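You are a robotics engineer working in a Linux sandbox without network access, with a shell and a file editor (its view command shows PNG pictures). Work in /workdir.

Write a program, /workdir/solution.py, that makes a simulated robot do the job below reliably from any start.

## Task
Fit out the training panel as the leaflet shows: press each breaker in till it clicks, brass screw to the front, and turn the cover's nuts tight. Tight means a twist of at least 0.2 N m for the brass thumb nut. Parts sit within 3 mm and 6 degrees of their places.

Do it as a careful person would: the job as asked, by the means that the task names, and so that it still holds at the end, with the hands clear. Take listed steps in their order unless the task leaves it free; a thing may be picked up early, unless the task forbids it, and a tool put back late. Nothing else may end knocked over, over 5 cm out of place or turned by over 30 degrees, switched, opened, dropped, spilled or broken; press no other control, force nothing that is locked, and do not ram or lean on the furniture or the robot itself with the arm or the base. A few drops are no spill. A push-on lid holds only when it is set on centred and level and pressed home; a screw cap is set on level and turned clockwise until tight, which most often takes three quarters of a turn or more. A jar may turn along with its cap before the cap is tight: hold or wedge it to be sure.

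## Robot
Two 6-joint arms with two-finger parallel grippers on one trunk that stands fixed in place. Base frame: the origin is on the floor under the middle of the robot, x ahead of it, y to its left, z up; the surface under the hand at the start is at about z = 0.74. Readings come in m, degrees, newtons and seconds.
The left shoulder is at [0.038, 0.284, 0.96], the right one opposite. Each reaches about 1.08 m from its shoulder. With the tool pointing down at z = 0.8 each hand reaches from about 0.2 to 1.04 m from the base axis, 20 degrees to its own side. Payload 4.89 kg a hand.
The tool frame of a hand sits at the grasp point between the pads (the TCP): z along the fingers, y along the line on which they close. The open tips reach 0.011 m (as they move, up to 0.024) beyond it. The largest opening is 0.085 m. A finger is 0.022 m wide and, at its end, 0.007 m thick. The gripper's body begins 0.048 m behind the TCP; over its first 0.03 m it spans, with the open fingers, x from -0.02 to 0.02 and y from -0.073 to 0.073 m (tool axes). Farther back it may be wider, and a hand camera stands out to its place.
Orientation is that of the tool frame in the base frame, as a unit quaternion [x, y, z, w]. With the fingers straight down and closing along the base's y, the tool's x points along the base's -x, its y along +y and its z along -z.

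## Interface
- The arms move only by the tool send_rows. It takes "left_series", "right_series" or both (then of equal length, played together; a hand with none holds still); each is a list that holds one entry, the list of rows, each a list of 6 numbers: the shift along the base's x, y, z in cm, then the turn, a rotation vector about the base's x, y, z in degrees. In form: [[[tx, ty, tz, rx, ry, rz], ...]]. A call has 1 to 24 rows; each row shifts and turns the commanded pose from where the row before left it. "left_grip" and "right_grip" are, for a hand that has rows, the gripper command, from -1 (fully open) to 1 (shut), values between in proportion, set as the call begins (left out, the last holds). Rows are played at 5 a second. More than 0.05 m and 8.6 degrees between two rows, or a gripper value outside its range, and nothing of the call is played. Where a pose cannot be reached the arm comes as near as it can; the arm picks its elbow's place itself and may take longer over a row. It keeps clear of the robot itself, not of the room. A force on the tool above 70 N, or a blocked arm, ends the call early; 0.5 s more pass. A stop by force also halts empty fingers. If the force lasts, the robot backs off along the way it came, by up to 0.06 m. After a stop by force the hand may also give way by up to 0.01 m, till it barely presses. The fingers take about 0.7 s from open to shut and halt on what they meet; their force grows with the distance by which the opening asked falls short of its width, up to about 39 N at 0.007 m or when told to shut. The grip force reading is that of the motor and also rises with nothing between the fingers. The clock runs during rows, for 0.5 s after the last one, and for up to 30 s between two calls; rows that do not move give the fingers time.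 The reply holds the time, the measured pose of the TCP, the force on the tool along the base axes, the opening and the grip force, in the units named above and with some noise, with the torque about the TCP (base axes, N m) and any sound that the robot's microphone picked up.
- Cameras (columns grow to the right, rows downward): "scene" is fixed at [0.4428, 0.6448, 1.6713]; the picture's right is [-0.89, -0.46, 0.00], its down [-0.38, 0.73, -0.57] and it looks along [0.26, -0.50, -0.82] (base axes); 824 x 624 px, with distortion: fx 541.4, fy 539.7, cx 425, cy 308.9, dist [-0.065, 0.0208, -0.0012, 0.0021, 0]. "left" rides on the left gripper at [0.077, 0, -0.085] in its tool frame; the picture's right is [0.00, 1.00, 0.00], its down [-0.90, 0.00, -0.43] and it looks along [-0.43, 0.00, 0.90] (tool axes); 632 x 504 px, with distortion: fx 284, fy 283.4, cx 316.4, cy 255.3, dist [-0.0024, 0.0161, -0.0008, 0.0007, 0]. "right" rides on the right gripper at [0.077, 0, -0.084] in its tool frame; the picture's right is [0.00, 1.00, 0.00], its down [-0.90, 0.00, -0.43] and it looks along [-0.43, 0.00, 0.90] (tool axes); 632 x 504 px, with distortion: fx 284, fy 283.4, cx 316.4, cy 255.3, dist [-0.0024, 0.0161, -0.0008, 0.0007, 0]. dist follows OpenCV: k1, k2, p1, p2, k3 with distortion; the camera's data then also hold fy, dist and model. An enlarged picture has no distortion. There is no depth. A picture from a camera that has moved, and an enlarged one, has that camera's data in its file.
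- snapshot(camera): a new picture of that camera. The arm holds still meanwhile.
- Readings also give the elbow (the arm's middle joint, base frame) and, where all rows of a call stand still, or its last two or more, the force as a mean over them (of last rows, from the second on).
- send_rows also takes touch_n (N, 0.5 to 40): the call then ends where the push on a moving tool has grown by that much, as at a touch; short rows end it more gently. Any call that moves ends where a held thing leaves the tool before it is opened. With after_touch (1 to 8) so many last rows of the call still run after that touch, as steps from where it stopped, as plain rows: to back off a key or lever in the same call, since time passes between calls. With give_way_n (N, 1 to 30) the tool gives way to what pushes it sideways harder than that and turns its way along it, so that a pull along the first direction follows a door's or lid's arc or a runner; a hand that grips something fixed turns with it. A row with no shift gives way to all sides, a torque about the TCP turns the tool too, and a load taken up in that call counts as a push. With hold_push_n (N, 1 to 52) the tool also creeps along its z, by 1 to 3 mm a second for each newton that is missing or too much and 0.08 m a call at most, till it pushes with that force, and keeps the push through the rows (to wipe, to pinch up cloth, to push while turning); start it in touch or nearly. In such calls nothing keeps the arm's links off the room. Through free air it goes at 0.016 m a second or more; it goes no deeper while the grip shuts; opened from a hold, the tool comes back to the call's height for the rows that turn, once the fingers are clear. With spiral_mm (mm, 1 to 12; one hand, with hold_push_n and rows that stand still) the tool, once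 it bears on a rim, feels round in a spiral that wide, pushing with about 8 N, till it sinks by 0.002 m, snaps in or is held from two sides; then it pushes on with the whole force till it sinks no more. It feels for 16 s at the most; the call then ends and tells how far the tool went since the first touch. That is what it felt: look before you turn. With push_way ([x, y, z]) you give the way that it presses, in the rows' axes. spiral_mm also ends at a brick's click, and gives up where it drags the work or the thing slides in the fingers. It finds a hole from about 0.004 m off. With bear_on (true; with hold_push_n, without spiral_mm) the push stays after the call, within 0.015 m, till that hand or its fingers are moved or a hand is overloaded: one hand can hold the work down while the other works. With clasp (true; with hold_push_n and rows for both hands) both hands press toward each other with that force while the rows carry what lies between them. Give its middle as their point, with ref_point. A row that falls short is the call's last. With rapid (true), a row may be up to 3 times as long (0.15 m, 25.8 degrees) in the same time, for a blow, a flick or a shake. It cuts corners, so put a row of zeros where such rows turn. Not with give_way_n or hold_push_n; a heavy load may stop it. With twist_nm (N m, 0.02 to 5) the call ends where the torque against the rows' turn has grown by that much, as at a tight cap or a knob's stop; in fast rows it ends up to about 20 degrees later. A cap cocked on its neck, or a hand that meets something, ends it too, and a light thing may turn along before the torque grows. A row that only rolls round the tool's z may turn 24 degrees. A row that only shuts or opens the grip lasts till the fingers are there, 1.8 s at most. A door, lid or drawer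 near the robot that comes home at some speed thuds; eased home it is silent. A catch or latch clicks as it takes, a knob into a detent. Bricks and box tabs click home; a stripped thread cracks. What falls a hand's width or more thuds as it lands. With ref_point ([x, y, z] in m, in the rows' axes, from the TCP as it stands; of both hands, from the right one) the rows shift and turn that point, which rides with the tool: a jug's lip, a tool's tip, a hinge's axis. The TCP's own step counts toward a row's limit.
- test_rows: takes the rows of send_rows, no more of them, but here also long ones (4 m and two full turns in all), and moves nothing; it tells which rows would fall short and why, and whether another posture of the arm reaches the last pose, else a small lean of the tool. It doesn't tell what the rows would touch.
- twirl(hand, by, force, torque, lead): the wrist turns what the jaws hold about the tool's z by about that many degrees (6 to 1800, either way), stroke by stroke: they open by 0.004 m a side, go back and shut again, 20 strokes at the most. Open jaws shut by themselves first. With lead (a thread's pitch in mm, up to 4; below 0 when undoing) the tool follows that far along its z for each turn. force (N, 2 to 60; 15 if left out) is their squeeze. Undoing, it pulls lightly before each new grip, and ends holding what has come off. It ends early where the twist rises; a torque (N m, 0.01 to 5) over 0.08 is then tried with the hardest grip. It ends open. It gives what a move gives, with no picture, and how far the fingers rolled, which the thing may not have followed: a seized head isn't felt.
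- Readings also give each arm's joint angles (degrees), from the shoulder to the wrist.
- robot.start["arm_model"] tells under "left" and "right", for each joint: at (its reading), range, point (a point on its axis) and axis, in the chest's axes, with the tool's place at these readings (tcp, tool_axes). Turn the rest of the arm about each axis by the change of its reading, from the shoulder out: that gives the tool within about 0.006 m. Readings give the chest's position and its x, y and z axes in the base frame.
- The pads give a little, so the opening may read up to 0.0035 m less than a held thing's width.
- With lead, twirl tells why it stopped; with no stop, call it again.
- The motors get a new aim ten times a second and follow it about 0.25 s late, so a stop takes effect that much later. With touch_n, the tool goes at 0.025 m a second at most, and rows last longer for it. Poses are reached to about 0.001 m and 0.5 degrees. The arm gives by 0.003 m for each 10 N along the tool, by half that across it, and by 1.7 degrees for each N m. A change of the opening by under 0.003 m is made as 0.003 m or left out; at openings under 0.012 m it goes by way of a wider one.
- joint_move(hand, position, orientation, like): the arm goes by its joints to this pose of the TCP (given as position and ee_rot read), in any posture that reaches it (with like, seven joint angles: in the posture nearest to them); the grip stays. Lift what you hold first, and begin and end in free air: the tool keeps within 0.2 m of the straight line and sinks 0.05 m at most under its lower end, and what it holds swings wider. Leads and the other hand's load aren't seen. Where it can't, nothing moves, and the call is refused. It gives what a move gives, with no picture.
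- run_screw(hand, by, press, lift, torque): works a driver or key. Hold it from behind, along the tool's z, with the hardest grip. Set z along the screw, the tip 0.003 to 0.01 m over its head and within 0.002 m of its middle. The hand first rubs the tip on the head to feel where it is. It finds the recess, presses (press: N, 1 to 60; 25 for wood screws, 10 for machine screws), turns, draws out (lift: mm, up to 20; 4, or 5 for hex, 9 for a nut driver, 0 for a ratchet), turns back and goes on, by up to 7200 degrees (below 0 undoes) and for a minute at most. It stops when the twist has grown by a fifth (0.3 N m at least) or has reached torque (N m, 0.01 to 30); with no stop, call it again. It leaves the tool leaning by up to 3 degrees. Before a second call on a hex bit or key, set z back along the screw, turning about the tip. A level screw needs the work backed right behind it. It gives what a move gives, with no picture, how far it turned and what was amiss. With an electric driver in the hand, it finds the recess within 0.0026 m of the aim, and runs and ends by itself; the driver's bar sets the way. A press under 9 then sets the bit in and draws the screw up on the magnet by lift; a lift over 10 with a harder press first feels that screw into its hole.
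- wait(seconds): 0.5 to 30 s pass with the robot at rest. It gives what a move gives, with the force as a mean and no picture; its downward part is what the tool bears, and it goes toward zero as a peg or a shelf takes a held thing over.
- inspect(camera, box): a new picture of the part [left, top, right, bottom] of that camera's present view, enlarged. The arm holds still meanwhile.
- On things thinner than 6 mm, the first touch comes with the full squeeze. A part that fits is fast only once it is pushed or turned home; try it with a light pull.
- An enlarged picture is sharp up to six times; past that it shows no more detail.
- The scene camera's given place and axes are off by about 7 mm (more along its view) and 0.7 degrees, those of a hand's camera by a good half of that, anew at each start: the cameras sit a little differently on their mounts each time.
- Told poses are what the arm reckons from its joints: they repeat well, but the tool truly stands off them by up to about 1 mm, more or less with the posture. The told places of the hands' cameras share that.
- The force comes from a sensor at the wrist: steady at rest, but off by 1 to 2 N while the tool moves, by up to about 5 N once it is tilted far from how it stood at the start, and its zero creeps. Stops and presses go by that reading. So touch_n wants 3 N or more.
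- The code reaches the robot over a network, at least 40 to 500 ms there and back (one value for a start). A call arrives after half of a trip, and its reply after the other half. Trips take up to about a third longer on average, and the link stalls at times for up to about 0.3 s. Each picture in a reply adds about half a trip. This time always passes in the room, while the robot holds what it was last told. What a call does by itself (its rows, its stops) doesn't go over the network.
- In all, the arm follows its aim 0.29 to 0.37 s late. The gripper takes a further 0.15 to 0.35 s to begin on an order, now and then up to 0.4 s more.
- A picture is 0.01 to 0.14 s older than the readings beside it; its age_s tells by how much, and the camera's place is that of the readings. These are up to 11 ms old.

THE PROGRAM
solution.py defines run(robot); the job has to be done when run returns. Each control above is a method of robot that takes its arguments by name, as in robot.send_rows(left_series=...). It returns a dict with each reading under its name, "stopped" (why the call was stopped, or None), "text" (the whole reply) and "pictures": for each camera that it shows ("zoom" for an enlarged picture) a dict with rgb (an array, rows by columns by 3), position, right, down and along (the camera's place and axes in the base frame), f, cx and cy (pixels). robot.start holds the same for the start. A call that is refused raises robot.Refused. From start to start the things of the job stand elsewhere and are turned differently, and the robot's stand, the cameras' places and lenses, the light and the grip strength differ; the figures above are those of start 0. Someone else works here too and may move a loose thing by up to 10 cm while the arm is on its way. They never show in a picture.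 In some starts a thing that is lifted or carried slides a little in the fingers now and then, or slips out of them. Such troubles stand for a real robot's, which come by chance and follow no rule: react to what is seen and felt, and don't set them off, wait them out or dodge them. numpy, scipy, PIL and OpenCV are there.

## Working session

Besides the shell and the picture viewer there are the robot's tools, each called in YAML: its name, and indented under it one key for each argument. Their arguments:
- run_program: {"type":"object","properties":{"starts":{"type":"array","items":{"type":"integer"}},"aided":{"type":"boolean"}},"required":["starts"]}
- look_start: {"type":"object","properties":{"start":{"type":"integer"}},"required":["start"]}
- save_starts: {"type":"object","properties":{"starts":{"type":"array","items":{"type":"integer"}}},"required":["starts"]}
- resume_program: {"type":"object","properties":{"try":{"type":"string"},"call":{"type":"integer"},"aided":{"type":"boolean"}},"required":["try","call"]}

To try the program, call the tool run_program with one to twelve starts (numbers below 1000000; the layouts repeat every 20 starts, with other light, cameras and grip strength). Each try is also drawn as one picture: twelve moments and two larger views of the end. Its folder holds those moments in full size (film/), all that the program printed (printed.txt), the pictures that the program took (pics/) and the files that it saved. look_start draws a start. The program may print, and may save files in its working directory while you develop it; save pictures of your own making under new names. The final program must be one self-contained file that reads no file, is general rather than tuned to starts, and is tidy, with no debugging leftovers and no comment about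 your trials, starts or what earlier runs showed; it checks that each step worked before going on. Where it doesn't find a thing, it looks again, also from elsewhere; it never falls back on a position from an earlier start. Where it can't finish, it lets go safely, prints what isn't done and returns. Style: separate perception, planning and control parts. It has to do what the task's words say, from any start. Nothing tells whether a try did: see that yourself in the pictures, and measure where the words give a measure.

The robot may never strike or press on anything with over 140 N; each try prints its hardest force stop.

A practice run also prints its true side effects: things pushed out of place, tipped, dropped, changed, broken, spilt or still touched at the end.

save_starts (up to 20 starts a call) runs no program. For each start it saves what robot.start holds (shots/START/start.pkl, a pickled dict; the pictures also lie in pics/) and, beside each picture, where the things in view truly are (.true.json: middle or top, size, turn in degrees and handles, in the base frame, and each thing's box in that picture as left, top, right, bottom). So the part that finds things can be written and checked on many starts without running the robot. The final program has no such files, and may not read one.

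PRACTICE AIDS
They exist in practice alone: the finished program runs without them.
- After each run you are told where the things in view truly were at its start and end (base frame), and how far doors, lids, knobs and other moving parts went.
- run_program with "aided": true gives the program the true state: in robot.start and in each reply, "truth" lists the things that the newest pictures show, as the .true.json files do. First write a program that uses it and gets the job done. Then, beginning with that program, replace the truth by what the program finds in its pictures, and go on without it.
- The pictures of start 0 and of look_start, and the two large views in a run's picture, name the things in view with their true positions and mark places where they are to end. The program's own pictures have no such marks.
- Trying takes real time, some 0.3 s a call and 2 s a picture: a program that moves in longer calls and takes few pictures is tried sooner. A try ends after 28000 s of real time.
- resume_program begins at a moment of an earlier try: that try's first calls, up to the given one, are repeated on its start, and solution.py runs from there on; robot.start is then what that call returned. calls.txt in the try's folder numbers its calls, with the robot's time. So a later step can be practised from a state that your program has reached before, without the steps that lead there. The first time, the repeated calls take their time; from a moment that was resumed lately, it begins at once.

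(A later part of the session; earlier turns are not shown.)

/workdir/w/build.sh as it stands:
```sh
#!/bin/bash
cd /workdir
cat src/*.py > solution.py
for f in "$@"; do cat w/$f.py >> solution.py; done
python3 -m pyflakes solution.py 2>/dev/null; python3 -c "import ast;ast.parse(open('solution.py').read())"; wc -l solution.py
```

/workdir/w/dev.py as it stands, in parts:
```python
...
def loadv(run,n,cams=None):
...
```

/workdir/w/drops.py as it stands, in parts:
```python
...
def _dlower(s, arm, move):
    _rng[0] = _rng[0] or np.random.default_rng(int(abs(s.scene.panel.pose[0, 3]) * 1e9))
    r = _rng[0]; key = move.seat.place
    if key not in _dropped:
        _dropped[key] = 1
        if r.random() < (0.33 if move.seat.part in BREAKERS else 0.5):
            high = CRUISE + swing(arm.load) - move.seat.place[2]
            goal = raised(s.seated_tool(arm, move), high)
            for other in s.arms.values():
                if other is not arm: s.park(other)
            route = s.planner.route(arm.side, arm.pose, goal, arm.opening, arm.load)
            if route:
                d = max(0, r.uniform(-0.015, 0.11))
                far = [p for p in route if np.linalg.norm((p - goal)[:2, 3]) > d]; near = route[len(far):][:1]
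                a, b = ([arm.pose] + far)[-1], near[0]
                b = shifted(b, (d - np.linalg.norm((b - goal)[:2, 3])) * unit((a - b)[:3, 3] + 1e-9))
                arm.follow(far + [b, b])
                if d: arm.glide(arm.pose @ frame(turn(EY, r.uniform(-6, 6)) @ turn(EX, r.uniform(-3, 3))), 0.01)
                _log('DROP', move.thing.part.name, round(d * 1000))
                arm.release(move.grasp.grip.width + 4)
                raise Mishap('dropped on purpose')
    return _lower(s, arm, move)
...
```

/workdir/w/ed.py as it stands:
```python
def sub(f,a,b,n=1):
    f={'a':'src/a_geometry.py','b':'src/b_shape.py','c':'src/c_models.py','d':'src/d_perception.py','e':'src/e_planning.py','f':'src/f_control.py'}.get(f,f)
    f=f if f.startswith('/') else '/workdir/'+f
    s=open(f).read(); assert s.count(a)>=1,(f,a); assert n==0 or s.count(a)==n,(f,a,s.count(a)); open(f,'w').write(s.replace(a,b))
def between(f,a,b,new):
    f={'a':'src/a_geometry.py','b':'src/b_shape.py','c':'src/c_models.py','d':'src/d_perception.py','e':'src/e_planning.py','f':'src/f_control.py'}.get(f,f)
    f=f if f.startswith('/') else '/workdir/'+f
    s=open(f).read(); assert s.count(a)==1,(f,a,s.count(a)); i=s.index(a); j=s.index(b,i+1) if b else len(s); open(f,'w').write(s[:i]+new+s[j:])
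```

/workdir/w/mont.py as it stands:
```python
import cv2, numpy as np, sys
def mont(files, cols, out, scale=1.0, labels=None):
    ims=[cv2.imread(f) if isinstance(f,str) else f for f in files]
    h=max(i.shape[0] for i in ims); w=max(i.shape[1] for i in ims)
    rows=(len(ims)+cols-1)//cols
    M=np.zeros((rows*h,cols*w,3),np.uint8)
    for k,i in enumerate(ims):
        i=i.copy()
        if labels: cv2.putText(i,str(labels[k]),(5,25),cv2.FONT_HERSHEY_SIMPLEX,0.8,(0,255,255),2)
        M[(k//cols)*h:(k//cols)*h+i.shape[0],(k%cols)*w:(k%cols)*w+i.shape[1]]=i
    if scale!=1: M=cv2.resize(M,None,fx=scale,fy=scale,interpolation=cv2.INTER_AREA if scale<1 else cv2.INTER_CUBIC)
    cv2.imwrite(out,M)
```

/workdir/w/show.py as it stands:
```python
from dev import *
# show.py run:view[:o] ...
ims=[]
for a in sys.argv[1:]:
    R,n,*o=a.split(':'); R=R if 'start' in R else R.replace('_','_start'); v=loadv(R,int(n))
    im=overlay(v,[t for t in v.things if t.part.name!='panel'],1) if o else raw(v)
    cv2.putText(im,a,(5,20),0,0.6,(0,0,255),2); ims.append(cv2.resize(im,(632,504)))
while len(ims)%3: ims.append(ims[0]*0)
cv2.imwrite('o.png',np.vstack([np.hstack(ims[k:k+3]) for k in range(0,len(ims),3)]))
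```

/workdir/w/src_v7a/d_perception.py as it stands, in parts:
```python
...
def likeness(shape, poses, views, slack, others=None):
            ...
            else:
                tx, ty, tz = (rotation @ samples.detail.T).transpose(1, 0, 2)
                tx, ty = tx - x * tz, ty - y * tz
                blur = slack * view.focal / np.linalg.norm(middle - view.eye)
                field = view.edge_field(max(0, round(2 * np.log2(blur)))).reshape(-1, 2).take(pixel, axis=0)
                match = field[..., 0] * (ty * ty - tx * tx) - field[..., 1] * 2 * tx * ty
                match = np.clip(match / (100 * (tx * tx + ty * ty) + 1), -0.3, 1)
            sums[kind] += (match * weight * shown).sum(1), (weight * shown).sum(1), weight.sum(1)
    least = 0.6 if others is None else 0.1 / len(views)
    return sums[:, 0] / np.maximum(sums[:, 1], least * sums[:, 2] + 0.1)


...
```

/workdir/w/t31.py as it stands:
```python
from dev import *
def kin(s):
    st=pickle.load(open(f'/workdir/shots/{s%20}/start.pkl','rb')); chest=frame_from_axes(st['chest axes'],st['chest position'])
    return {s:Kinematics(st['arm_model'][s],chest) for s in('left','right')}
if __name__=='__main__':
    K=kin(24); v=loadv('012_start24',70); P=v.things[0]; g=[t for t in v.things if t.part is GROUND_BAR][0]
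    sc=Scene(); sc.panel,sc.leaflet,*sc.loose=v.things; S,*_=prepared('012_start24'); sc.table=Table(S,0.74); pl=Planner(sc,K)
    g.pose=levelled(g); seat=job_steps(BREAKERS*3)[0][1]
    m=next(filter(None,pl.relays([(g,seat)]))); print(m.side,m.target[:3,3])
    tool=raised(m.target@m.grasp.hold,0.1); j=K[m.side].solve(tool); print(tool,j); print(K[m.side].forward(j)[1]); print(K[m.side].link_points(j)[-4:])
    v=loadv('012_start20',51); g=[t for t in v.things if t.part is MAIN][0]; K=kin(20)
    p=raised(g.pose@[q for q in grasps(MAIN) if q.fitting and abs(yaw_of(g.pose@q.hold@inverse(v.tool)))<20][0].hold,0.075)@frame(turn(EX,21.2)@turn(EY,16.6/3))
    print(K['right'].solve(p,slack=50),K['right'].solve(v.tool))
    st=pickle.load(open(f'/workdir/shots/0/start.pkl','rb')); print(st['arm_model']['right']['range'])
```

```bash
cd /workdir/w && grep -E "MOVE|MISHAP|FILLED|anyhow" ../runs/018_start49/log.txt | cut -c1-200; sed -n 78,83p ../runs/017_start54/log.txt | cut -c1-120; grep anyhow ../runs/017_start54/log.txt | head -1; python3 mkresume.py 017_54 61 "neutral bar" 0.79,0.15,0.85 && ./build.sh debug resume
```

```text
   0 1117.9 FILLED neutral bar
   0 1117.9 FILLED ground bar
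   0 1117.9 FILLED main breaker
   0 1117.9 FILLED red breaker
   0 1117.9 FILLED blue breaker
   0 1117.9 FILLED yellow breaker
   0 1117.9 FILLED blue breaker
   0 1117.9 FILLED red breaker
   0 1117.9 FILLED yellow breaker
   0 1117.9 FILLED blue breaker
   0 1117.9 FILLED red breaker
  26 1195.4 anyhow cover 21s [680. 160. 740.] [8, 9, 10, 11] (0.8, array([757.4, 170. , 799.7]), 'panel', array([-89.4,  86.9,  59.6]), 'tilt', 26)
  26 1195.4 MOVE ('left', 'cover', array([757.4, 170. , 799.7]), 'tilt', 26, 'grip', 34, 'lean', 26, 'seat', array([ 0. ,  0. , 55.2]))
  45 1263.5 FILLED cover
  45 1263.5 MOVE ('left', 'thumb nut', array([759.4, 310.3, 760. ]), 'tilt', 0, 'grip', 26, 'lean', 0, 'seat', array([ 0. , 62. , 58.2]))
  66 1476.2 FILLED thumb nut
  66 1476.2 MOVE ('left', 'thumb nut', array([838.6, 308.3, 759.8]), 'tilt', 0, 'grip', 26, 'lean', 0, 'seat', array([  0. , -62. ,  58.2]))
  86 1684.2 FILLED thumb nut
  59  171.2 MISHAP ('dropped on purpose',)
  60  172.7     l send_ 1 {'left_grip': 0.48} at [-88.1  60.6 158.5] F [ 0.2  0.7 -0.2] w 22.1   
  61  175.5     l send_ 10 {} at [-88.1  60.2 243.4] F [ 0.2  0.1 -0.3] w 22.1   
  62  179.4     l send_ 15 {} at [-461.6 -316.5  320.2] F [0.1 0.2 0.1] w 22.1   
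  63  181.8     r send_ 7 {'right_grip': -1.0} at [ 370.3 -268.   350. ] F [-0.1  0.  -0.7] w 85.1   
  64  181.8   view 23
  87  220.8 anyhow neutral bar 17s [805.4 154.6 740.6] [31, 32, 33, 34] None
2054 solution.py
```

resume_program:
  try: "017_start54"
  call: 61

```text
start 54: the program ran to its end; ended at 2050 s after 588 calls; force stops 0; side effects: none; picture: runs/019_start54/film.png
truly, at the start (base frame, m): training panel middle [0.748, 0.067, 0.776], turned -88.0 degrees; neutral bar middle [0.752, 0.335, 0.762], turned -179.0 degrees; ground bar middle [0.748, 0.281, 0.762], turned 4.0 degrees; panel cover middle [0.812, 0.442, 0.774], turned 4.0 degrees; main breaker middle [0.866, -0.183, 0.783], turned -93.0 degrees; twenty amp breaker middle [0.744, -0.214, 0.783], turned -93.0 degrees; fifteen amp breaker middle [0.86, -0.317, 0.783], turned -93.0 degrees; ground fault breaker middle [0.872, -0.378, 0.761], turned 20.0 degrees; fifteen amp breaker middle [0.862, -0.261, 0.783], turned -93.0 degrees; twenty amp breaker middle [0.74, -0.318, 0.783], turned -93.0 degrees; twenty amp breaker middle [0.746, -0.162, 0.783], turned -93.0 degrees; ground fault breaker middle [0.742, -0.266, 0.783], turned -93.0 degrees; fifteen amp breaker middle [0.737, -0.37, 0.783], turned -93.0 degrees; brass thumb nut middle [0.856, 0.311, 0.759], turned -86.0 degrees; brass thumb nut middle [0.936, 0.306, 0.759], turned 42.0 degrees; breaker board middle [0.804, -0.268, 0.744], turned -93.0 degrees
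truly, at the end (base frame, m): training panel middle [0.748, 0.067, 0.776], turned -88.0 degrees; neutral bar middle [0.808, 0.151, 0.761], turned -89.0 degrees; ground bar middle [0.689, -0.017, 0.761], turned -88.0 degrees; panel cover middle [0.748, 0.067, 0.812], turned -88.0 degrees; main breaker middle [0.745, 0.193, 0.784], turned -88.0 degrees; twenty amp breaker middle [0.746, 0.151, 0.784], turned -88.0 degrees; fifteen amp breaker middle [0.752, -0.073, 0.784], turned -88.0 degrees; ground fault breaker middle [0.752, -0.045, 0.784], turned -88.0 degrees; fifteen amp breaker middle [0.747, 0.123, 0.784], turned -88.0 degrees; twenty amp breaker middle [0.75, 0.011, 0.784], turned -89.0 degrees; twenty amp breaker middle [0.751, -0.017, 0.784], turned -88.0 degrees; ground fault breaker middle [0.747, 0.095, 0.784], turned -88.0 degrees; fifteen amp breaker middle [0.749, 0.039, 0.784], turned -88.0 degrees; brass thumb nut middle [0.81, 0.069, 0.809], turned -95.0 degrees; brass thumb nut middle [0.686, 0.065, 0.809], turned 40.0 degrees
True
Looking again: the neutral bar slipped from the grip.
Looking again: the panel is not where it was.
Looking again: the panel is not where it was.
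Looking again: the blue breaker is not where it was.
Looking again: the yellow breaker slipped from the grip.
The panel is fitted out.
```

```bash
cd /workdir/w && grep -E "MOVE|MISHAP|FILLED|anyhow" ../runs/019_start54/log.txt | cut -c1-210; grep -B6 "panel is not where" ../runs/019_start54/log.txt | cut -c1-200
```

```text
  26  221.7 anyhow neutral bar 19s [790. 150. 740.] [8, 9, 10, 11] (0.62, array([794.5, 151.3, 763.2]), 'panel', array([-83.2,  48.5,  22.6]), 'tilt', 69)
  26  221.7 MOVE ('left', 'neutral bar', array([794.5, 151.3, 763.2]), 'tilt', 69, 'grip', 82, 'lean', 6, 'relay', array([590.8, 133.8, 748. ]))
  41  285.1 MOVE ('left', 'ground bar', array([748.1, 280.1, 761.9]), 'tilt', 0, 'grip', 10, 'lean', 0, 'seat', array([ 82., -62.,   8.]))
  59  321.8 FILLED ground bar
  59  321.8 MOVE ('left', 'neutral bar', array([579.5, 140.1, 746.8]), 'tilt', 90, 'grip', 82, 'lean', 30, 'relay', array([580., 140., 740.]))
  74  359.1 MOVE ('left', 'neutral bar', array([580.4, 140.1, 753.4]), 'tilt', 0, 'grip', 10, 'lean', 0, 'seat', array([-82.,  62.,   8.]))
  81  374.5 MISHAP ('the neutral bar slipped from the grip',)
 107  418.6 anyhow neutral bar 18s [580.7 139.4 740. ] [29, 30, 31, 32] (0.75, array([580.1, 139.4, 752.1]), 'panel', array([ -75.9, -166.4,   11. ]), 'tilt', 0)
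 107  418.6 MOVE ('left', 'neutral bar', array([580.1, 139.4, 752.1]), 'tilt', 0, 'grip', 10, 'lean', 0, 'seat', array([-82.,  62.,   8.]))
 127  495.5 FILLED neutral bar
 127  495.5 MOVE ('right', 'main breaker', array([ 864.7, -186.6,  774.9]), 'tilt', 0, 'grip', 53.0, 'lean', 0, 'relay', array([580., -40., 740.]))
 142  537.1 MOVE ('left', 'main breaker', array([580.3, -40. , 765.4]), 'tilt', 0, 'grip', 42, 'lean', 0, 'seat', array([-126. ,    0. ,    9.5]))
 163  586.0 FILLED main breaker
 163  586.0 MOVE ('right', 'red breaker', array([ 745.4, -165.1,  776.8]), 'tilt', 0, 'grip', 42, 'lean', 0, 'seat', array([-84. ,   0. ,   9.5]))
 174  610.2 anyhow red breaker 20s [ 745.4 -165.1  740. ] [44, 45, 46, 47] (0.51, array([ 749.1, -165.1,  778.4]), 'panel', array([233.2,  -4.6,  37.2]), 'tilt', 0)
 174  610.2 MOVE ('right', 'red breaker', array([ 749.1, -165.1,  778.4]), 'tilt', 0, 'grip', 42, 'lean', 0, 'seat', array([-84. ,   0. ,   9.5]))
 188  661.8 MISHAP ('the panel is not where it was',)
 222  728.1 anyhow red breaker 23s [ 749.1 -161.5  740. ] [60, 61, 62, 63] (0.49, array([ 747.9, -165.6,  779.7]), 'panel', array([233. ,  -7.1,  38.6]), 'tilt', 0)
 222  728.1 MOVE ('right', 'red breaker', array([ 738.5, -321. ,  775.8]), 'tilt', 0, 'grip', 42, 'lean', 0, 'seat', array([-84. ,   0. ,   9.5]))
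 232  778.6 MISHAP ('the panel is not where it was',)
 267  848.7 anyhow red breaker 24s [ 736.4 -319.2  740. ] [75, 76, 77, 78] (0.58, array([ 741. , -319.8,  781. ]), 'panel', array([387. , -18.3,  39.8]), 'tilt', 0)
 267  848.7 MOVE ('right', 'red breaker', array([ 743.1, -216.9,  777.5]), 'tilt', 0, 'grip', 42, 'lean', 0, 'seat', array([-84. ,   0. ,   9.5]))
 293  937.5 FILLED red breaker
 293  937.5 MOVE ('right', 'blue breaker', array([ 860.8, -264.6,  776.1]), 'tilt', 0, 'grip', 42, 'lean', 0, 'seat', array([-56. ,   0. ,   9.5]))
 312  982.2 FILLED blue breaker
 312  982.2 MOVE ('right', 'yellow breaker', array([ 744.4, -265.6,  775. ]), 'tilt', 0, 'grip', 42, 'lean', 0, 'seat', array([-28. ,   0. ,   9.5]))
 331 1026.6 FILLED yellow breaker
 331 1026.6 MOVE ('right', 'blue breaker', array([ 862.1, -317.1,  774.8]), 'tilt', 0, 'grip', 42, 'lean', 0, 'seat', array([28. ,  0. ,  9.5]))
 341 1047.1 anyhow blue breaker 24s [ 862.1 -317.1  740. ] [93, 94, 95, 96] (0.44, array([ 862.3, -320.3,  777.8]), 'panel', array([390.1, 101.1,  43.9]), 'tilt', 0)
 341 1047.1 MISHAP ('the blue breaker is not where it was',)
 367 1142.2 anyhow blue breaker 22s [ 862.1 -317.1  740. ] [105, 106, 107, 108] (0.61, array([ 860.8, -319.6,  780.1]), 'panel', array([387.1, 102.5,  47.4]), 'tilt', 0)
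 367 1142.2 MOVE ('right', 'blue breaker', array([ 736. , -372.7,  775.5]), 'tilt', 0, 'grip', 42, 'lean', 0, 'seat', array([28. ,  0. ,  9.5]))
 386 1216.0 FILLED blue breaker
 386 1216.0 MOVE ('right', 'red breaker', array([ 738.7, -320.8,  775.8]), 'tilt', 0, 'grip', 42, 'lean', 0, 'seat', array([56. ,  0. ,  9.5]))
 407 1264.6 FILLED red breaker
 407 1264.6 MOVE ('right', 'red breaker', array([ 745.2, -165.1,  776.5]), 'tilt', 0, 'grip', 42, 'lean', 0, 'seat', array([84. ,  0. ,  9.5]))
 429 1313.8 FILLED red breaker
 429 1313.8 MOVE ('right', 'blue breaker', array([ 860.8, -319.6,  780.1]), 'tilt', 0, 'grip', 42, 'lean', 0, 'seat', array([140. ,   0. ,   9.5]))
 446 1357.0 FILLED blue breaker
 446 1357.0 MOVE ('right', 'yellow breaker', array([ 869.3, -379.5,  752.3]), 'tilt', 90, 'grip', 42, 'lean', 0, 'relay', array([ 566. , -200. ,  752.5]))
 461 1396.3 MOVE ('right', 'yellow breaker', array([ 600.4, -199.6,  744.2]), 'tilt', 90, 'grip', 42, 'lean', 45, 'relay', array([ 580., -120.,  740.]))
 476 1433.6 MOVE ('right', 'yellow breaker', array([ 580.6, -119.9,  769.2]), 'tilt', 0, 'grip', 42, 'lean', 0, 'seat', array([112. ,   0. ,   9.5]))
 484 1448.8 MISHAP ('the yellow breaker slipped from the grip',)
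 510 1523.1 anyhow yellow breaker 25s [ 572.6 -123.6  740. ] [138, 139, 140, 141] (0.53, array([ 575.6, -129.5,  773.4]), 'panel', array([ 191.9, -177.4,   33.5]), 'tilt', 0)
 510 1523.1 MOVE ('left', 'yellow breaker', array([ 575.6, -129.5,  773.4]), 'tilt', 0, 'grip', 42, 'lean', 0, 'seat', array([112. ,   0. ,   9.5]))
 529 1597.7 FILLED yellow breaker
 529 1597.7 MOVE ('left', 'cover', array([811.7, 441.1, 774.4]), 'tilt', 0, 'grip', 34, 'lean', 0, 'seat', array([ 0. ,  0. , 55.2]))
 546 1638.5 FILLED cover
 546 1638.5 MOVE ('left', 'thumb nut', array([856.3, 309.8, 760.6]), 'tilt', 0, 'grip', 26, 'lean', 0, 'seat', array([ 0. , 62. , 58.2]))
 566 1843.4 FILLED thumb nut
 566 1843.4 MOVE ('left', 'thumb nut', array([932.7, 306.4, 762.7]), 'tilt', 0, 'grip', 26, 'lean', 0, 'seat', array([  0. , -62. ,  58.2]))
 587 2044.5 FILLED thumb nut
 185  654.2   locate panel merit 0.36 share 0.40 moved [ 0.4 -0.5 -0. ] [0.  0.  0.2]
 186  657.7     r send_ 3 {} at [-83.3  -2.7 178.9] F [ 0.1 -0.3 -3. ] w 41.9   
 187  661.8     r send_ 16 {'touch_n': 7} at [-83.3  -2.9 106.8] F [ 0.6  0.2 -2.4] w 41.9   
 188  661.8   view 50
 188  661.8   held red breaker support 0.88 share 0.85 moved [ 0.1  0.  -0.1] [-0.1  0.1  0. ]
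 188  661.8   locate panel merit 0.34 share 0.38 moved [ 0.5 -1.1 -0.5] [-0.  0. -0.]
 188  661.8 MISHAP ('the panel is not where it was',)
--
 229  772.2     r send_ 1 {'right_grip': 1.0} at [385.9 -22.4  74.7] F [-2.5  0.1 14.1] w 41.9   
 230  774.7     r send_ 8 {} at [386.  -22.8 168.6] F [-0.7 -0.2 -2.5] w 41.9   
 231  778.6     r send_ 15 {} at [-84.    0.2 174.1] F [-0.4 -0.2 -1.6] w 41.9   
 232  778.6   view 65
 232  778.6   held red breaker support 0.91 share 0.88 moved [-0.2 -3.1  4.8] [-0.2 -0.4  0.3]
 232  778.6   locate panel merit 0.34 share 0.60 moved [-1.1 -1.1 -0.4] [-0.  -0.  -0.2]
 232  778.6 MISHAP ('the panel is not where it was',)
```

```bash
cd /workdir/w && python3 - <<'EOF'
from dev import *
for n in range(0,8): v=loadv('019_start54',n); print(v.side, v.camera.mount[:3,3]*1000)
from ed import *
sub('d','least = 0.6 if others is None else 0.1 / len(views)','least = 0.6 if others is None else 0.1 / max(len(views), 1)')
EOF
cp -r ../src src_v7; ./build.sh debug drops
```

```text
right [0. 0. 0.]
right [0. 0. 0.]
right [0. 0. 0.]
right [0. 0. 0.]
left [ 0.368 -0.836 -3.913]
left [ 0.368 -0.836 -3.913]
left [ 0.368 -0.836 -3.913]
left [ 0.368 -0.836 -3.913]
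2068 solution.py
```

run_program:
  starts: [50,55,42,48,51,59,57,43]

```text
start 50: the program crashed; ended at 405 s after 158 calls; force stops 0; side effects: panel main is still touched; picture: runs/020_start50/film.png
truly, at the start (base frame, m): training panel middle [0.601, 0.066, 0.776], turned 153.0 degrees; neutral bar middle [0.519, 0.346, 0.762], turned -3.0 degrees; ground bar middle [0.583, 0.291, 0.762], turned -2.0 degrees; panel cover middle [0.664, 0.444, 0.774], turned -2.0 degrees; main breaker middle [0.703, -0.168, 0.783], turned -90.0 degrees; twenty amp breaker middle [0.583, -0.204, 0.783], turned -90.0 degrees; fifteen amp breaker middle [0.691, -0.295, 0.761], turned 84.0 degrees; ground fault breaker middle [0.703, -0.358, 0.783], turned -90.0 degrees; fifteen amp breaker middle [0.703, -0.246, 0.783], turned -90.0 degrees; twenty amp breaker middle [0.583, -0.308, 0.783], turned -90.0 degrees; twenty amp breaker middle [0.585, -0.135, 0.761], turned 87.0 degrees; ground fault breaker middle [0.583, -0.256, 0.783], turned -90.0 degrees; fifteen amp breaker middle [0.583, -0.36, 0.783], turned -90.0 degrees; brass thumb nut middle [0.694, 0.309, 0.759], turned -92.0 degrees; brass thumb nut middle [0.77, 0.322, 0.759], turned 5.0 degrees; breaker board middle [0.645, -0.256, 0.744], turned -90.0 degrees
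truly, at the end (base frame, m): training panel middle [0.601, 0.066, 0.776], turned 153.0 degrees; neutral bar middle [0.646, -0.027, 0.761], turned -27.0 degrees; ground bar middle [0.557, 0.158, 0.761], turned -27.0 degrees; panel cover middle [0.664, 0.444, 0.774], turned -2.0 degrees; main breaker middle [0.703, -0.17, 0.96], turned -90.0 degrees; twenty amp breaker middle [0.583, -0.204, 0.783], turned -90.0 degrees; fifteen amp breaker middle [0.691, -0.295, 0.761], turned 93.0 degrees; ground fault breaker middle [0.703, -0.358, 0.783], turned -90.0 degrees; fifteen amp breaker middle [0.703, -0.246, 0.783], turned -90.0 degrees; twenty amp breaker middle [0.583, -0.308, 0.783], turned -90.0 degrees; twenty amp breaker middle [0.585, -0.135, 0.761], turned 94.0 degrees; ground fault breaker middle [0.583, -0.256, 0.783], turned -90.0 degrees; fifteen amp breaker middle [0.583, -0.36, 0.783], turned -90.0 degrees; brass thumb nut middle [0.694, 0.309, 0.759], turned -92.0 degrees; brass thumb nut middle [0.77, 0.322, 0.759], turned 5.0 degrees; breaker board middle [0.645, -0.256, 0.744], turned -90.0 degrees
Looking again: dropped on purpose.
Looking again: the main breaker slipped from the grip.
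Traceback (most recent call last):
  File "solution.py", line 1980, in run
    Job(robot).run()
    ~~~~~~~~~~~~~~^^
  File "solution.py", line 1967, in run
    self.work()
    ~~~~~~~~~^^
  File "solution.py", line 1958, in work
    self.worker.carry_out(move)
    ~~~~~~~~~~~~~~~~~~~~~^^^^^^
  File "solution.py", line 1903, in carry_out
    self.fit_in(arm, move, at_seat)
    ~~~~~~~~~~~^^^^^^^^^^^^^^^^^^^^
  File "solution.py", line 1879, in fit_in
    self.lower_into_seat(arm, move)
    ~~~~~~~~~~~~~~~~~~~~^^^^^^^^^^^
  File "solution.py", line 2060, in _dlower
    a, b = ([arm.pose] + far)[-1], near[0]
                                   ~~~~^^^
IndexError: list index out of range

start 55: the program ran to its end; ended at 2001 s after 661 calls; force stops 0; side effects: none; picture: runs/020_start55/film.png
truly, at the start (base frame, m): training panel middle [0.606, 0.019, 0.776], turned 127.0 degrees; neutral bar middle [0.6, 0.282, 0.762], turned 0.0 degrees; ground bar middle [0.511, 0.252, 0.76], turned -178.0 degrees; panel cover middle [0.675, 0.394, 0.774], turned 0.0 degrees; main breaker middle [0.694, -0.247, 0.783], turned -84.0 degrees; twenty amp breaker middle [0.578, -0.294, 0.783], turned -84.0 degrees; fifteen amp breaker middle [0.707, -0.38, 0.783], turned -84.0 degrees; ground fault breaker middle [0.712, -0.436, 0.783], turned -84.0 degrees; fifteen amp breaker middle [0.701, -0.325, 0.783], turned -84.0 degrees; twenty amp breaker middle [0.561, -0.402, 0.761], turned -108.0 degrees; twenty amp breaker middle [0.573, -0.243, 0.783], turned -84.0 degrees; ground fault breaker middle [0.583, -0.346, 0.783], turned -84.0 degrees; fifteen amp breaker middle [0.593, -0.45, 0.783], turned -84.0 degrees; brass thumb nut middle [0.71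, 0.26, 0.759], turned -90.0 degrees; brass thumb nut middle [0.762, 0.266, 0.759], turned 159.0 degrees; cover board middle [0.675, 0.346, 0.749], turned -90.0 degrees
truly, at the end (base frame, m): training panel middle [0.606, 0.019, 0.776], turned 127.0 degrees; neutral bar middle [0.606, -0.084, 0.761], turned 127.0 degrees; ground bar middle [0.606, 0.121, 0.761], turned 127.0 degrees; panel cover middle [0.606, 0.019, 0.812], turned -53.0 degrees; main breaker middle [0.682, -0.081, 0.784], turned 128.0 degrees; twenty amp breaker middle [0.555, 0.086, 0.784], turned 127.0 degrees; fifteen amp breaker middle [0.521, 0.131, 0.784], turned 127.0 degrees; ground fault breaker middle [0.623, -0.003, 0.784], turned 127.0 degrees; fifteen amp breaker middle [0.589, 0.041, 0.784], turned 127.0 degrees; twenty amp breaker middle [0.572, 0.064, 0.784], turned 127.0 degrees; twenty amp breaker middle [0.657, -0.048, 0.784], turned 128.0 degrees; ground fault breaker middle [0.538, 0.108, 0.784], turned 127.0 degrees; fifteen amp breaker middle [0.64, -0.025, 0.784], turned 127.0 degrees; brass thumb nut middle [0.655, 0.057, 0.809], turned -164.0 degrees; brass thumb nut middle [0.556, -0.018, 0.809], turned 105.0 degrees; folded blue t-shirt middle [0.453, 0.806, 0.769], turned -89.0 degrees
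Looking again: the neutral bar slipped from the grip.
Looking again: dropped on purpose.
Looking again: dropped on purpose.
Looking again: dropped on purpose.
Looking again: the red breaker slipped from the grip.
Looking again: dropped on purpose.
Looking again: dropped on purpose.
The panel is fitted out.

start 42: the program ran to its end; ended at 1714 s after 546 calls; force stops 0; side effects: none; picture: runs/020_start42/film.png
truly, at the start (base frame, m): training panel middle [0.618, 0.06, 0.776], turned -91.0 degrees; neutral bar middle [0.6, 0.332, 0.762], turned 0.0 degrees; ground bar middle [0.6, 0.288, 0.762], turned 0.0 degrees; panel cover middle [0.675, 0.444, 0.774], turned 0.0 degrees; main breaker middle [0.707, -0.19, 0.783], turned -90.0 degrees; twenty amp breaker middle [0.587, -0.227, 0.783], turned -90.0 degrees; fifteen amp breaker middle [0.708, -0.324, 0.783], turned -90.0 degrees; ground fault breaker middle [0.708, -0.38, 0.783], turned -90.0 degrees; fifteen amp breaker middle [0.707, -0.268, 0.783], turned -90.0 degrees; twenty amp breaker middle [0.588, -0.331, 0.783], turned -90.0 degrees; twenty amp breaker middle [0.587, -0.175, 0.783], turned -90.0 degrees; ground fault breaker middle [0.587, -0.279, 0.783], turned -90.0 degrees; fifteen amp breaker middle [0.604, -0.39, 0.761], turned 179.0 degrees; brass thumb nut middle [0.693, 0.295, 0.759], turned 123.0 degrees; brass thumb nut middle [0.78, 0.31, 0.759], turned -90.0 degrees; breaker board middle [0.649, -0.279, 0.744], turned -90.0 degrees
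truly, at the end (base frame, m): training panel middle [0.618, 0.06, 0.776], turned -91.0 degrees; neutral bar middle [0.681, 0.141, 0.761], turned -91.0 degrees; ground bar middle [0.555, -0.021, 0.761], turned -91.0 degrees; panel cover middle [0.618, 0.06, 0.812], turned 89.0 degrees; main breaker middle [0.62, 0.186, 0.784], turned -91.0 degrees; twenty amp breaker middle [0.619, 0.144, 0.784], turned -91.0 degrees; fifteen amp breaker middle [0.617, 0.032, 0.784], turned -91.0 degrees; ground fault breaker middle [0.616, -0.052, 0.784], turned -91.0 degrees; fifteen amp breaker middle [0.619, 0.116, 0.784], turned -91.0 degrees; twenty amp breaker middle [0.616, -0.024, 0.784], turned -91.0 degrees; twenty amp breaker middle [0.617, 0.004, 0.784], turned -91.0 degrees; ground fault breaker middle [0.618, 0.088, 0.784], turned -90.0 degrees; fifteen amp breaker middle [0.615, -0.08, 0.784], turned -91.0 degrees; brass thumb nut middle [0.556, 0.061, 0.809], turned 104.0 degrees; brass thumb nut middle [0.68, 0.059, 0.809], turned -112.0 degrees; cover board middle [0.675, 0.396, 0.749], turned -90.0 degrees
Looking again: dropped on purpose.
Looking again: dropped on purpose.
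Looking again: dropped on purpose.
Looking again: dropped on purpose.
The panel is fitted out.

start 48: the program ran to its end; ended at 2032 s after 696 calls; force stops 0; side effects: none; picture: runs/020_start48/film.png
truly, at the start (base frame, m): training panel middle [0.7, 0.062, 0.776], turned -95.0 degrees; neutral bar middle [0.65, 0.332, 0.762], turned 0.0 degrees; ground bar middle [0.522, 0.257, 0.753], turned 96.0 degrees; panel cover middle [0.725, 0.444, 0.774], turned 0.0 degrees; main breaker middle [0.753, -0.168, 0.783], turned -90.0 degrees; twenty amp breaker middle [0.633, -0.204, 0.783], turned -90.0 degrees; fifteen amp breaker middle [0.753, -0.302, 0.783], turned -90.0 degrees; ground fault breaker middle [0.753, -0.358, 0.783], turned -90.0 degrees; fifteen amp breaker middle [0.753, -0.246, 0.783], turned -90.0 degrees; twenty amp breaker middle [0.633, -0.308, 0.783], turned -90.0 degrees; twenty amp breaker middle [0.633, -0.152, 0.783], turned -90.0 degrees; ground fault breaker middle [0.633, -0.256, 0.783], turned -90.0 degrees; fifteen amp breaker middle [0.633, -0.36, 0.783], turned -90.0 degrees; brass thumb nut middle [0.748, 0.308, 0.759], turned -99.0 degrees; brass thumb nut middle [0.83, 0.31, 0.759], turned -90.0 degrees; breaker board middle [0.695, -0.256, 0.744], turned -90.0 degrees
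truly, at the end (base frame, m): training panel middle [0.7, 0.062, 0.776], turned -95.0 degrees; neutral bar middle [0.768, 0.139, 0.761], turned 85.0 degrees; ground bar middle [0.632, -0.014, 0.761], turned -95.0 degrees; panel cover middle [0.7, 0.062, 0.812], turned -94.0 degrees; main breaker middle [0.71, 0.188, 0.784], turned -94.0 degrees; twenty amp breaker middle [0.696, 0.007, 0.784], turned -95.0 degrees; fifteen amp breaker middle [0.698, 0.034, 0.784], turned -94.0 degrees; ground fault breaker middle [0.691, -0.049, 0.784], turned -95.0 degrees; fifteen amp breaker middle [0.704, 0.118, 0.784], turned -94.0 degrees; twenty amp breaker middle [0.693, -0.021, 0.784], turned -94.0 degrees; twenty amp breaker middle [0.707, 0.146, 0.784], turned -95.0 degrees; ground fault breaker middle [0.702, 0.09, 0.784], turned -95.0 degrees; fifteen amp breaker middle [0.689, -0.077, 0.784], turned -95.0 degrees; brass thumb nut middle [0.638, 0.067, 0.809], turned -147.0 degrees; brass thumb nut middle [0.762, 0.057, 0.809], turned -120.0 degrees
Looking again: dropped on purpose.
Looking again: dropped on purpose.
Looking again: dropped on purpose.
Looking again: dropped on purpose.
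Looking again: dropped on purpose.
Looking again: dropped on purpose.
Looking again: dropped on purpose.
The panel is fitted out.

start 51: the program ran to its end; ended at 1628 s after 531 calls; force stops 0; side effects: none; picture: runs/020_start51/film.png
truly, at the start (base frame, m): training panel middle [0.768, 0.028, 0.776], turned -88.0 degrees; neutral bar middle [0.7, 0.282, 0.762], turned 0.0 degrees; ground bar middle [0.7, 0.238, 0.762], turned 0.0 degrees; panel cover middle [0.775, 0.394, 0.774], turned 0.0 degrees; main breaker middle [0.8, -0.254, 0.783], turned -91.0 degrees; twenty amp breaker middle [0.679, -0.288, 0.783], turned -91.0 degrees; fifteen amp breaker middle [0.798, -0.388, 0.783], turned -91.0 degrees; ground fault breaker middle [0.797, -0.444, 0.783], turned -91.0 degrees; fifteen amp breaker middle [0.799, -0.332, 0.783], turned -91.0 degrees; twenty amp breaker middle [0.678, -0.392, 0.783], turned -91.0 degrees; twenty amp breaker middle [0.68, -0.236, 0.783], turned -91.0 degrees; ground fault breaker middle [0.678, -0.34, 0.783], turned -91.0 degrees; fifteen amp breaker middle [0.677, -0.444, 0.783], turned -91.0 degrees; brass thumb nut middle [0.797, 0.244, 0.759], turned 85.0 degrees; brass thumb nut middle [0.874, 0.24, 0.759], turned 179.0 degrees; breaker board middle [0.74, -0.341, 0.744], turned -91.0 degrees
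truly, at the end (base frame, m): training panel middle [0.768, 0.028, 0.776], turned -88.0 degrees; neutral bar middle [0.828, 0.112, 0.761], turned -88.0 degrees; ground bar middle [0.709, -0.056, 0.761], turned -88.0 degrees; panel cover middle [0.768, 0.027, 0.812], turned -88.0 degrees; main breaker middle [0.764, 0.154, 0.784], turned -88.0 degrees; twenty amp breaker middle [0.77, -0.028, 0.784], turned -88.0 degrees; fifteen amp breaker middle [0.769, 0.0, 0.784], turned -88.0 degrees; ground fault breaker middle [0.772, -0.084, 0.784], turned -88.0 degrees; fifteen amp breaker middle [0.766, 0.084, 0.784], turned -88.0 degrees; twenty amp breaker middle [0.771, -0.056, 0.784], turned -88.0 degrees; twenty amp breaker middle [0.766, 0.112, 0.784], turned -88.0 degrees; ground fault breaker middle [0.767, 0.056, 0.784], turned -88.0 degrees; fifteen amp breaker middle [0.772, -0.112, 0.784], turned -88.0 degrees; brass thumb nut middle [0.706, 0.026, 0.809], turned -21.0 degrees; brass thumb nut middle [0.83, 0.03, 0.809], turned 161.0 degrees
Looking again: dropped on purpose.
Looking again: dropped on purpose.
Looking again: the red breaker slipped from the grip.
Looking again: dropped on purpose.
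The panel is fitted out.

start 59: the program crashed; ended at 437 s after 140 calls; force stops 0; side effects: panel ground is still touched; picture: runs/020_start59/film.png
truly, at the start (base frame, m): training panel middle [0.759, 0.061, 0.776], turned -94.0 degrees; neutral bar middle [0.732, 0.325, 0.762], turned -3.0 degrees; ground bar middle [0.73, 0.281, 0.762], turned -3.0 degrees; panel cover middle [0.813, 0.433, 0.774], turned -3.0 degrees; main breaker middle [0.853, -0.168, 0.783], turned -90.0 degrees; twenty amp breaker middle [0.733, -0.204, 0.783], turned -90.0 degrees; fifteen amp breaker middle [0.853, -0.302, 0.783], turned -90.0 degrees; ground fault breaker middle [0.853, -0.358, 0.783], turned -90.0 degrees; fifteen amp breaker middle [0.853, -0.246, 0.783], turned -90.0 degrees; twenty amp breaker middle [0.733, -0.308, 0.783], turned -90.0 degrees; twenty amp breaker middle [0.733, -0.152, 0.783], turned -90.0 degrees; ground fault breaker middle [0.733, -0.256, 0.783], turned -90.0 degrees; fifteen amp breaker middle [0.733, -0.36, 0.783], turned -90.0 degrees; brass thumb nut middle [0.859, 0.291, 0.759], turned 139.0 degrees; brass thumb nut middle [0.92, 0.268, 0.759], turned 157.0 degrees; breaker board middle [0.795, -0.256, 0.744], turned -90.0 degrees
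truly, at the end (base frame, m): training panel middle [0.759, 0.061, 0.776], turned -94.0 degrees; neutral bar middle [0.827, 0.139, 0.761], turned -94.0 degrees; ground bar middle [0.73, 0.281, 0.938], turned -3.0 degrees; panel cover middle [0.813, 0.433, 0.774], turned -3.0 degrees; main breaker middle [0.853, -0.168, 0.783], turned -90.0 degrees; twenty amp breaker middle [0.733, -0.204, 0.783], turned -90.0 degrees; fifteen amp breaker middle [0.853, -0.302, 0.783], turned -90.0 degrees; ground fault breaker middle [0.853, -0.358, 0.783], turned -90.0 degrees; fifteen amp breaker middle [0.853, -0.246, 0.783], turned -90.0 degrees; twenty amp breaker middle [0.733, -0.308, 0.783], turned -90.0 degrees; twenty amp breaker middle [0.733, -0.152, 0.783], turned -90.0 degrees; ground fault breaker middle [0.733, -0.256, 0.783], turned -90.0 degrees; fifteen amp breaker middle [0.733, -0.36, 0.783], turned -90.0 degrees; brass thumb nut middle [0.859, 0.291, 0.759], turned 139.0 degrees; brass thumb nut middle [0.92, 0.268, 0.759], turned 157.0 degrees; cover board middle [0.81, 0.386, 0.749], turned -93.0 degrees
Looking again: dropped on purpose.
Traceback (most recent call last):
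  File "solution.py", line 1980, in run
    Job(robot).run()
    ~~~~~~~~~~~~~~^^
  File "solution.py", line 1967, in run
    self.work()
    ~~~~~~~~~^^
  File "solution.py", line 1958, in work
    self.worker.carry_out(move)
    ~~~~~~~~~~~~~~~~~~~~~^^^^^^
  File "solution.py", line 1903, in carry_out
    self.fit_in(arm, move, at_seat)
    ~~~~~~~~~~~^^^^^^^^^^^^^^^^^^^^
  File "solution.py", line 1879, in fit_in
    self.lower_into_seat(arm, move)
    ~~~~~~~~~~~~~~~~~~~~^^^^^^^^^^^
  File "solution.py", line 2060, in _dlower
    a, b = ([arm.pose] + far)[-1], near[0]
                                   ~~~~^^^
IndexError: list index out of range

start 57: the program ran to its end; ended at 1269 s after 399 calls; force stops 0; side effects: none; picture: runs/020_start57/film.png
truly, at the start (base frame, m): training panel middle [0.673, -0.081, 0.776], turned -19.0 degrees; neutral bar middle [0.651, 0.149, 0.762], turned 4.0 degrees; ground bar middle [0.613, 0.1, 0.762], turned -160.0 degrees; panel cover middle [0.716, 0.278, 0.774], turned 3.0 degrees; main breaker middle [0.76, -0.352, 0.783], turned -99.0 degrees; twenty amp breaker middle [0.636, -0.37, 0.783], turned -99.0 degrees; fifteen amp breaker middle [0.74, -0.485, 0.783], turned -99.0 degrees; ground fault breaker middle [0.732, -0.54, 0.783], turned -99.0 degrees; fifteen amp breaker middle [0.748, -0.429, 0.783], turned -99.0 degrees; twenty amp breaker middle [0.62, -0.473, 0.783], turned -99.0 degrees; twenty amp breaker middle [0.644, -0.318, 0.783], turned -99.0 degrees; ground fault breaker middle [0.628, -0.421, 0.783], turned -99.0 degrees; fifteen amp breaker middle [0.613, -0.524, 0.783], turned -99.0 degrees; brass thumb nut middle [0.758, 0.146, 0.759], turned -87.0 degrees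; brass thumb nut middle [0.828, 0.15, 0.759], turned -87.0 degrees; breaker board middle [0.69, -0.431, 0.744], turned -99.0 degrees
truly, at the end (base frame, m): training panel middle [0.673, -0.081, 0.776], turned -19.0 degrees; neutral bar middle [0.616, 0.004, 0.761], turned -19.0 degrees; ground bar middle [0.731, -0.166, 0.761], turned 161.0 degrees; panel cover middle [0.716, 0.278, 0.774], turned 3.0 degrees; main breaker middle [0.554, -0.04, 0.784], turned -19.0 degrees; twenty amp breaker middle [0.636, -0.37, 0.783], turned -99.0 degrees; fifteen amp breaker middle [0.74, -0.485, 0.783], turned -99.0 degrees; ground fault breaker middle [0.665, -0.058, 0.789], turned -19.0 degrees; fifteen amp breaker middle [0.748, -0.429, 0.783], turned -99.0 degrees; twenty amp breaker middle [0.564, -0.171, 0.752], turned 97.0 degrees; twenty amp breaker middle [0.594, -0.053, 0.784], turned -19.0 degrees; ground fault breaker middle [0.628, -0.421, 0.783], turned -99.0 degrees; fifteen amp breaker middle [0.62, -0.063, 0.784], turned -19.0 degrees; brass thumb nut middle [0.758, 0.146, 0.759], turned -87.0 degrees; brass thumb nut middle [0.828, 0.15, 0.759], turned -87.0 degrees; folded blue t-shirt middle [0.503, 0.706, 0.769], turned -89.0 degrees
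Looking again: dropped on purpose.
Looking again: dropped on purpose.
Looking again: dropped on purpose.
Looking again: no way is seen to bring the yellow breaker.
Looking again: no way is seen to bring the yellow breaker.
Looking again: no way is seen to bring the yellow breaker.
Looking again: no way is seen to bring the yellow breaker.
Looking again: no way is seen to bring the yellow breaker.
Not done: yellow breaker, blue breaker, red breaker, red breaker, yellow breaker, blue breaker, cover, thumb nut, thumb nut

start 43: the program ran to its end; ended at 2282 s after 722 calls; force stops 0; side effects: none; picture: runs/020_start43/film.png
truly, at the start (base frame, m): training panel middle [0.625, 0.07, 0.776], turned -90.0 degrees; neutral bar middle [0.598, 0.328, 0.762], turned 2.0 degrees; ground bar middle [0.56, 0.265, 0.762], turned 7.0 degrees; panel cover middle [0.668, 0.443, 0.774], turned 2.0 degrees; main breaker middle [0.691, -0.199, 0.775], turned 152.0 degrees; twenty amp breaker middle [0.57, -0.263, 0.783], turned -79.0 degrees; fifteen amp breaker middle [0.706, -0.336, 0.783], turned -79.0 degrees; ground fault breaker middle [0.707, -0.397, 0.761], turned 152.0 degrees; fifteen amp breaker middle [0.695, -0.281, 0.783], turned -79.0 degrees; twenty amp breaker middle [0.589, -0.365, 0.783], turned -79.0 degrees; twenty amp breaker middle [0.56, -0.211, 0.783], turned -79.0 degrees; ground fault breaker middle [0.579, -0.314, 0.783], turned -79.0 degrees; fifteen amp breaker middle [0.599, -0.416, 0.783], turned -79.0 degrees; brass thumb nut middle [0.708, 0.311, 0.759], turned -88.0 degrees; brass thumb nut middle [0.768, 0.309, 0.759], turned -28.0 degrees; breaker board middle [0.64, -0.302, 0.744], turned -79.0 degrees
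truly, at the end (base frame, m): training panel middle [0.625, 0.07, 0.776], turned -90.0 degrees; neutral bar middle [0.687, 0.152, 0.761], turned -90.0 degrees; ground bar middle [0.563, -0.012, 0.761], turned 90.0 degrees; panel cover middle [0.625, 0.07, 0.812], turned -90.0 degrees; main breaker middle [0.625, 0.196, 0.784], turned -90.0 degrees; twenty amp breaker middle [0.625, 0.014, 0.784], turned -90.0 degrees; fifteen amp breaker middle [0.625, -0.07, 0.784], turned -90.0 degrees; ground fault breaker middle [0.625, -0.042, 0.784], turned -90.0 degrees; fifteen amp breaker middle [0.625, 0.126, 0.784], turned -90.0 degrees; twenty amp breaker middle [0.625, -0.014, 0.784], turned -90.0 degrees; twenty amp breaker middle [0.625, 0.154, 0.784], turned -90.0 degrees; ground fault breaker middle [0.625, 0.098, 0.784], turned -90.0 degrees; fifteen amp breaker middle [0.625, 0.042, 0.784], turned -90.0 degrees; brass thumb nut middle [0.563, 0.07, 0.809], turned -116.0 degrees; brass thumb nut middle [0.687, 0.07, 0.809], turned -64.0 degrees; cover board middle [0.67, 0.395, 0.749], turned -88.0 degrees
Looking again: dropped on purpose.
Looking again: dropped on purpose.
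Looking again: dropped on purpose.
Looking again: the blue breaker slipped from the grip.
Looking again: dropped on purpose.
Looking again: dropped on purpose.
Looking again: the yellow breaker slipped from the grip.
The panel is fitted out.
```

```bash
cd /workdir/w; sed -i 's/\[:2, 3\]) > d\]; near/[:2, 3]) > d + 1e-6]; near/' drops.py && grep -c "1e-6" drops.py; grep -E "MOVE|MISHAP|FILLED|anyhow|DROP" ../runs/020_start57/log.txt | cut -c1-210 | tail -32
```

```text
1
 182  450.8 MOVE ('right', 'red breaker', array([ 643.5, -318. ,  783.6]), 'tilt', 0, 'grip', 42, 'lean', 0, 'seat', array([-84. ,   0. ,   9.5]))
 199  523.1 FILLED red breaker
 199  523.1 MOVE ('right', 'blue breaker', array([ 612. , -523.7,  782.5]), 'tilt', 0, 'grip', 42, 'lean', 0, 'seat', array([-56. ,   0. ,   9.5]))
 219  570.0 FILLED blue breaker
 219  570.0 MOVE ('right', 'yellow breaker', array([ 732.9, -540.7,  779.9]), 'tilt', 0, 'grip', 42, 'lean', 0, 'seat', array([-28. ,   0. ,   9.5]))
 229  593.2 DROP yellow breaker 38
 230  595.1 MISHAP ('dropped on purpose',)
 258  643.9 anyhow yellow breaker 22s [ 655.  -110.8  740.7] [77, 78, 79, 80] (0.72, array([664.7, -57.4, 787.9]), 'panel', array([-15.1,  19.2,  47.3]), 'tilt', 90)
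 258  643.9 MOVE None
 266  688.7 anyhow yellow breaker 24s [ 627.8 -420.5  740.7] [81, 82, 83, 84] (0.68, array([ 628. , -420.1,  783.2]), 'panel', array([  69.9, -335.3,   42.7]), 'tilt', 0)
 266  688.7 MOVE None
 266  688.7 MISHAP ('no way is seen to bring the yellow breaker',)
 292  786.8 anyhow yellow breaker 23s [ 752.9 -108.6  740.7] [93, 94, 95, 96] (0.73, array([664.5, -57. , 788.3]), 'panel', array([-15.4,  19.5,  47.7]), 'tilt', 90)
 292  786.8 MOVE None
 300  826.0 anyhow yellow breaker 25s [ 627.7 -420.6  740.7] [97, 98, 99, 100] (0.71, array([ 628. , -420.2,  783.1]), 'panel', array([  70. , -335.4,   42.6]), 'tilt', 0)
 300  826.0 MOVE None
 300  826.0 MISHAP ('no way is seen to bring the yellow breaker',)
 324  924.8 anyhow yellow breaker 23s [ 752.9 -108.6  740.7] [108, 109, 110, 111] (0.74, array([664.5, -56.9, 788. ]), 'panel', array([-15.5,  19.6,  47.4]), 'tilt', 90)
 324  924.8 MOVE None
 332  963.0 anyhow yellow breaker 23s [ 628.3 -420.4  740.7] [112, 113, 114, 115] (0.71, array([ 628. , -420.3,  783. ]), 'panel', array([  70. , -335.5,   42.5]), 'tilt', 0)
 332  963.0 MOVE None
 332  963.0 MISHAP ('no way is seen to bring the yellow breaker',)
 356 1058.9 anyhow yellow breaker 24s [ 752.9 -108.6  740.7] [123, 124, 125, 126] (0.74, array([664.6, -57. , 788.2]), 'panel', array([-15.4,  19.6,  47.6]), 'tilt', 90)
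 356 1058.9 MOVE None
 364 1098.6 anyhow yellow breaker 26s [ 627.6 -420.1  740.7] [127, 128, 129, 130] (0.73, array([ 628.1, -420.3,  782.9]), 'panel', array([  70.1, -335.4,   42.4]), 'tilt', 0)
 364 1098.6 MOVE None
 364 1098.6 MISHAP ('no way is seen to bring the yellow breaker',)
 390 1199.2 anyhow yellow breaker 24s [ 752.9 -108.6  740.7] [139, 140, 141, 142] (0.73, array([664.5, -56.9, 788.2]), 'panel', array([-15.4,  19.7,  47.6]), 'tilt', 90)
 390 1199.2 MOVE None
 398 1238.8 anyhow yellow breaker 26s [ 627.9 -420.   740.7] [143, 144, 145, 146] (0.71, array([ 628.1, -420.2,  783. ]), 'panel', array([  70. , -335.3,   42.5]), 'tilt', 0)
 398 1238.8 MOVE None
 398 1238.8 MISHAP ('no way is seen to bring the yellow breaker',)
```

```bash
cd /workdir/w && python3 show.py 020_57:77 020_57:78 020_57:79 020_57:80 020_57:81 020_57:76; cat t40.py | head -30
```

```text
from dev import *
from t31 import kin
# plan for the real strays
for R,ns,part,k in (('013_start43',(50,51),BREAKERS[1],3),('013_start47',(53,54),MAIN,1),('013_start52',(80,81),BREAKERS[1],3)):
    V=[loadv(R,n) for n in ns]; S,cams,P,L=prepared(R); sc=Scene(); sc.panel,sc.leaflet,*sc.loose=V[0].things; sc.table=Table(S,P.pose[2,3])
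    point=V[0].on_plane(np.array([[316,252.]]),0.76)[0]; point[2]=sc.height; t=time.time()
    th,w=find_anyhow(part,point,V,sc.taken()); sc.loose.append(th); print(R,w,th.middle,tilt_of(th.pose),sc.is_on_panel(th),time.time()-t)
    pl=Planner(sc,kin(runstart(R))); steps=job_steps([BREAKERS[i] for i in (0,1,2,1,0,0,2,1)])
    for _ in range(4):
        t=time.time(); m=pl.next_move(steps[k])
        print('   ',m and (m.side,m.thing.part.name,'tilt',round(tilt_of(m.thing.pose)),'grip',m.grasp.grip.width,'lean',round(lean_of(m.thing.pose@m.grasp.hold)),'seat' if m.seat else ('relay',m.target[:3,3],round(tilt_of(m.target)))),round(time.time()-t))
        if not m or m.seat: break
        m.thing.pose=m.target; sc.loose=[q for q in sc.loose if q.part is not part or q is th]
```

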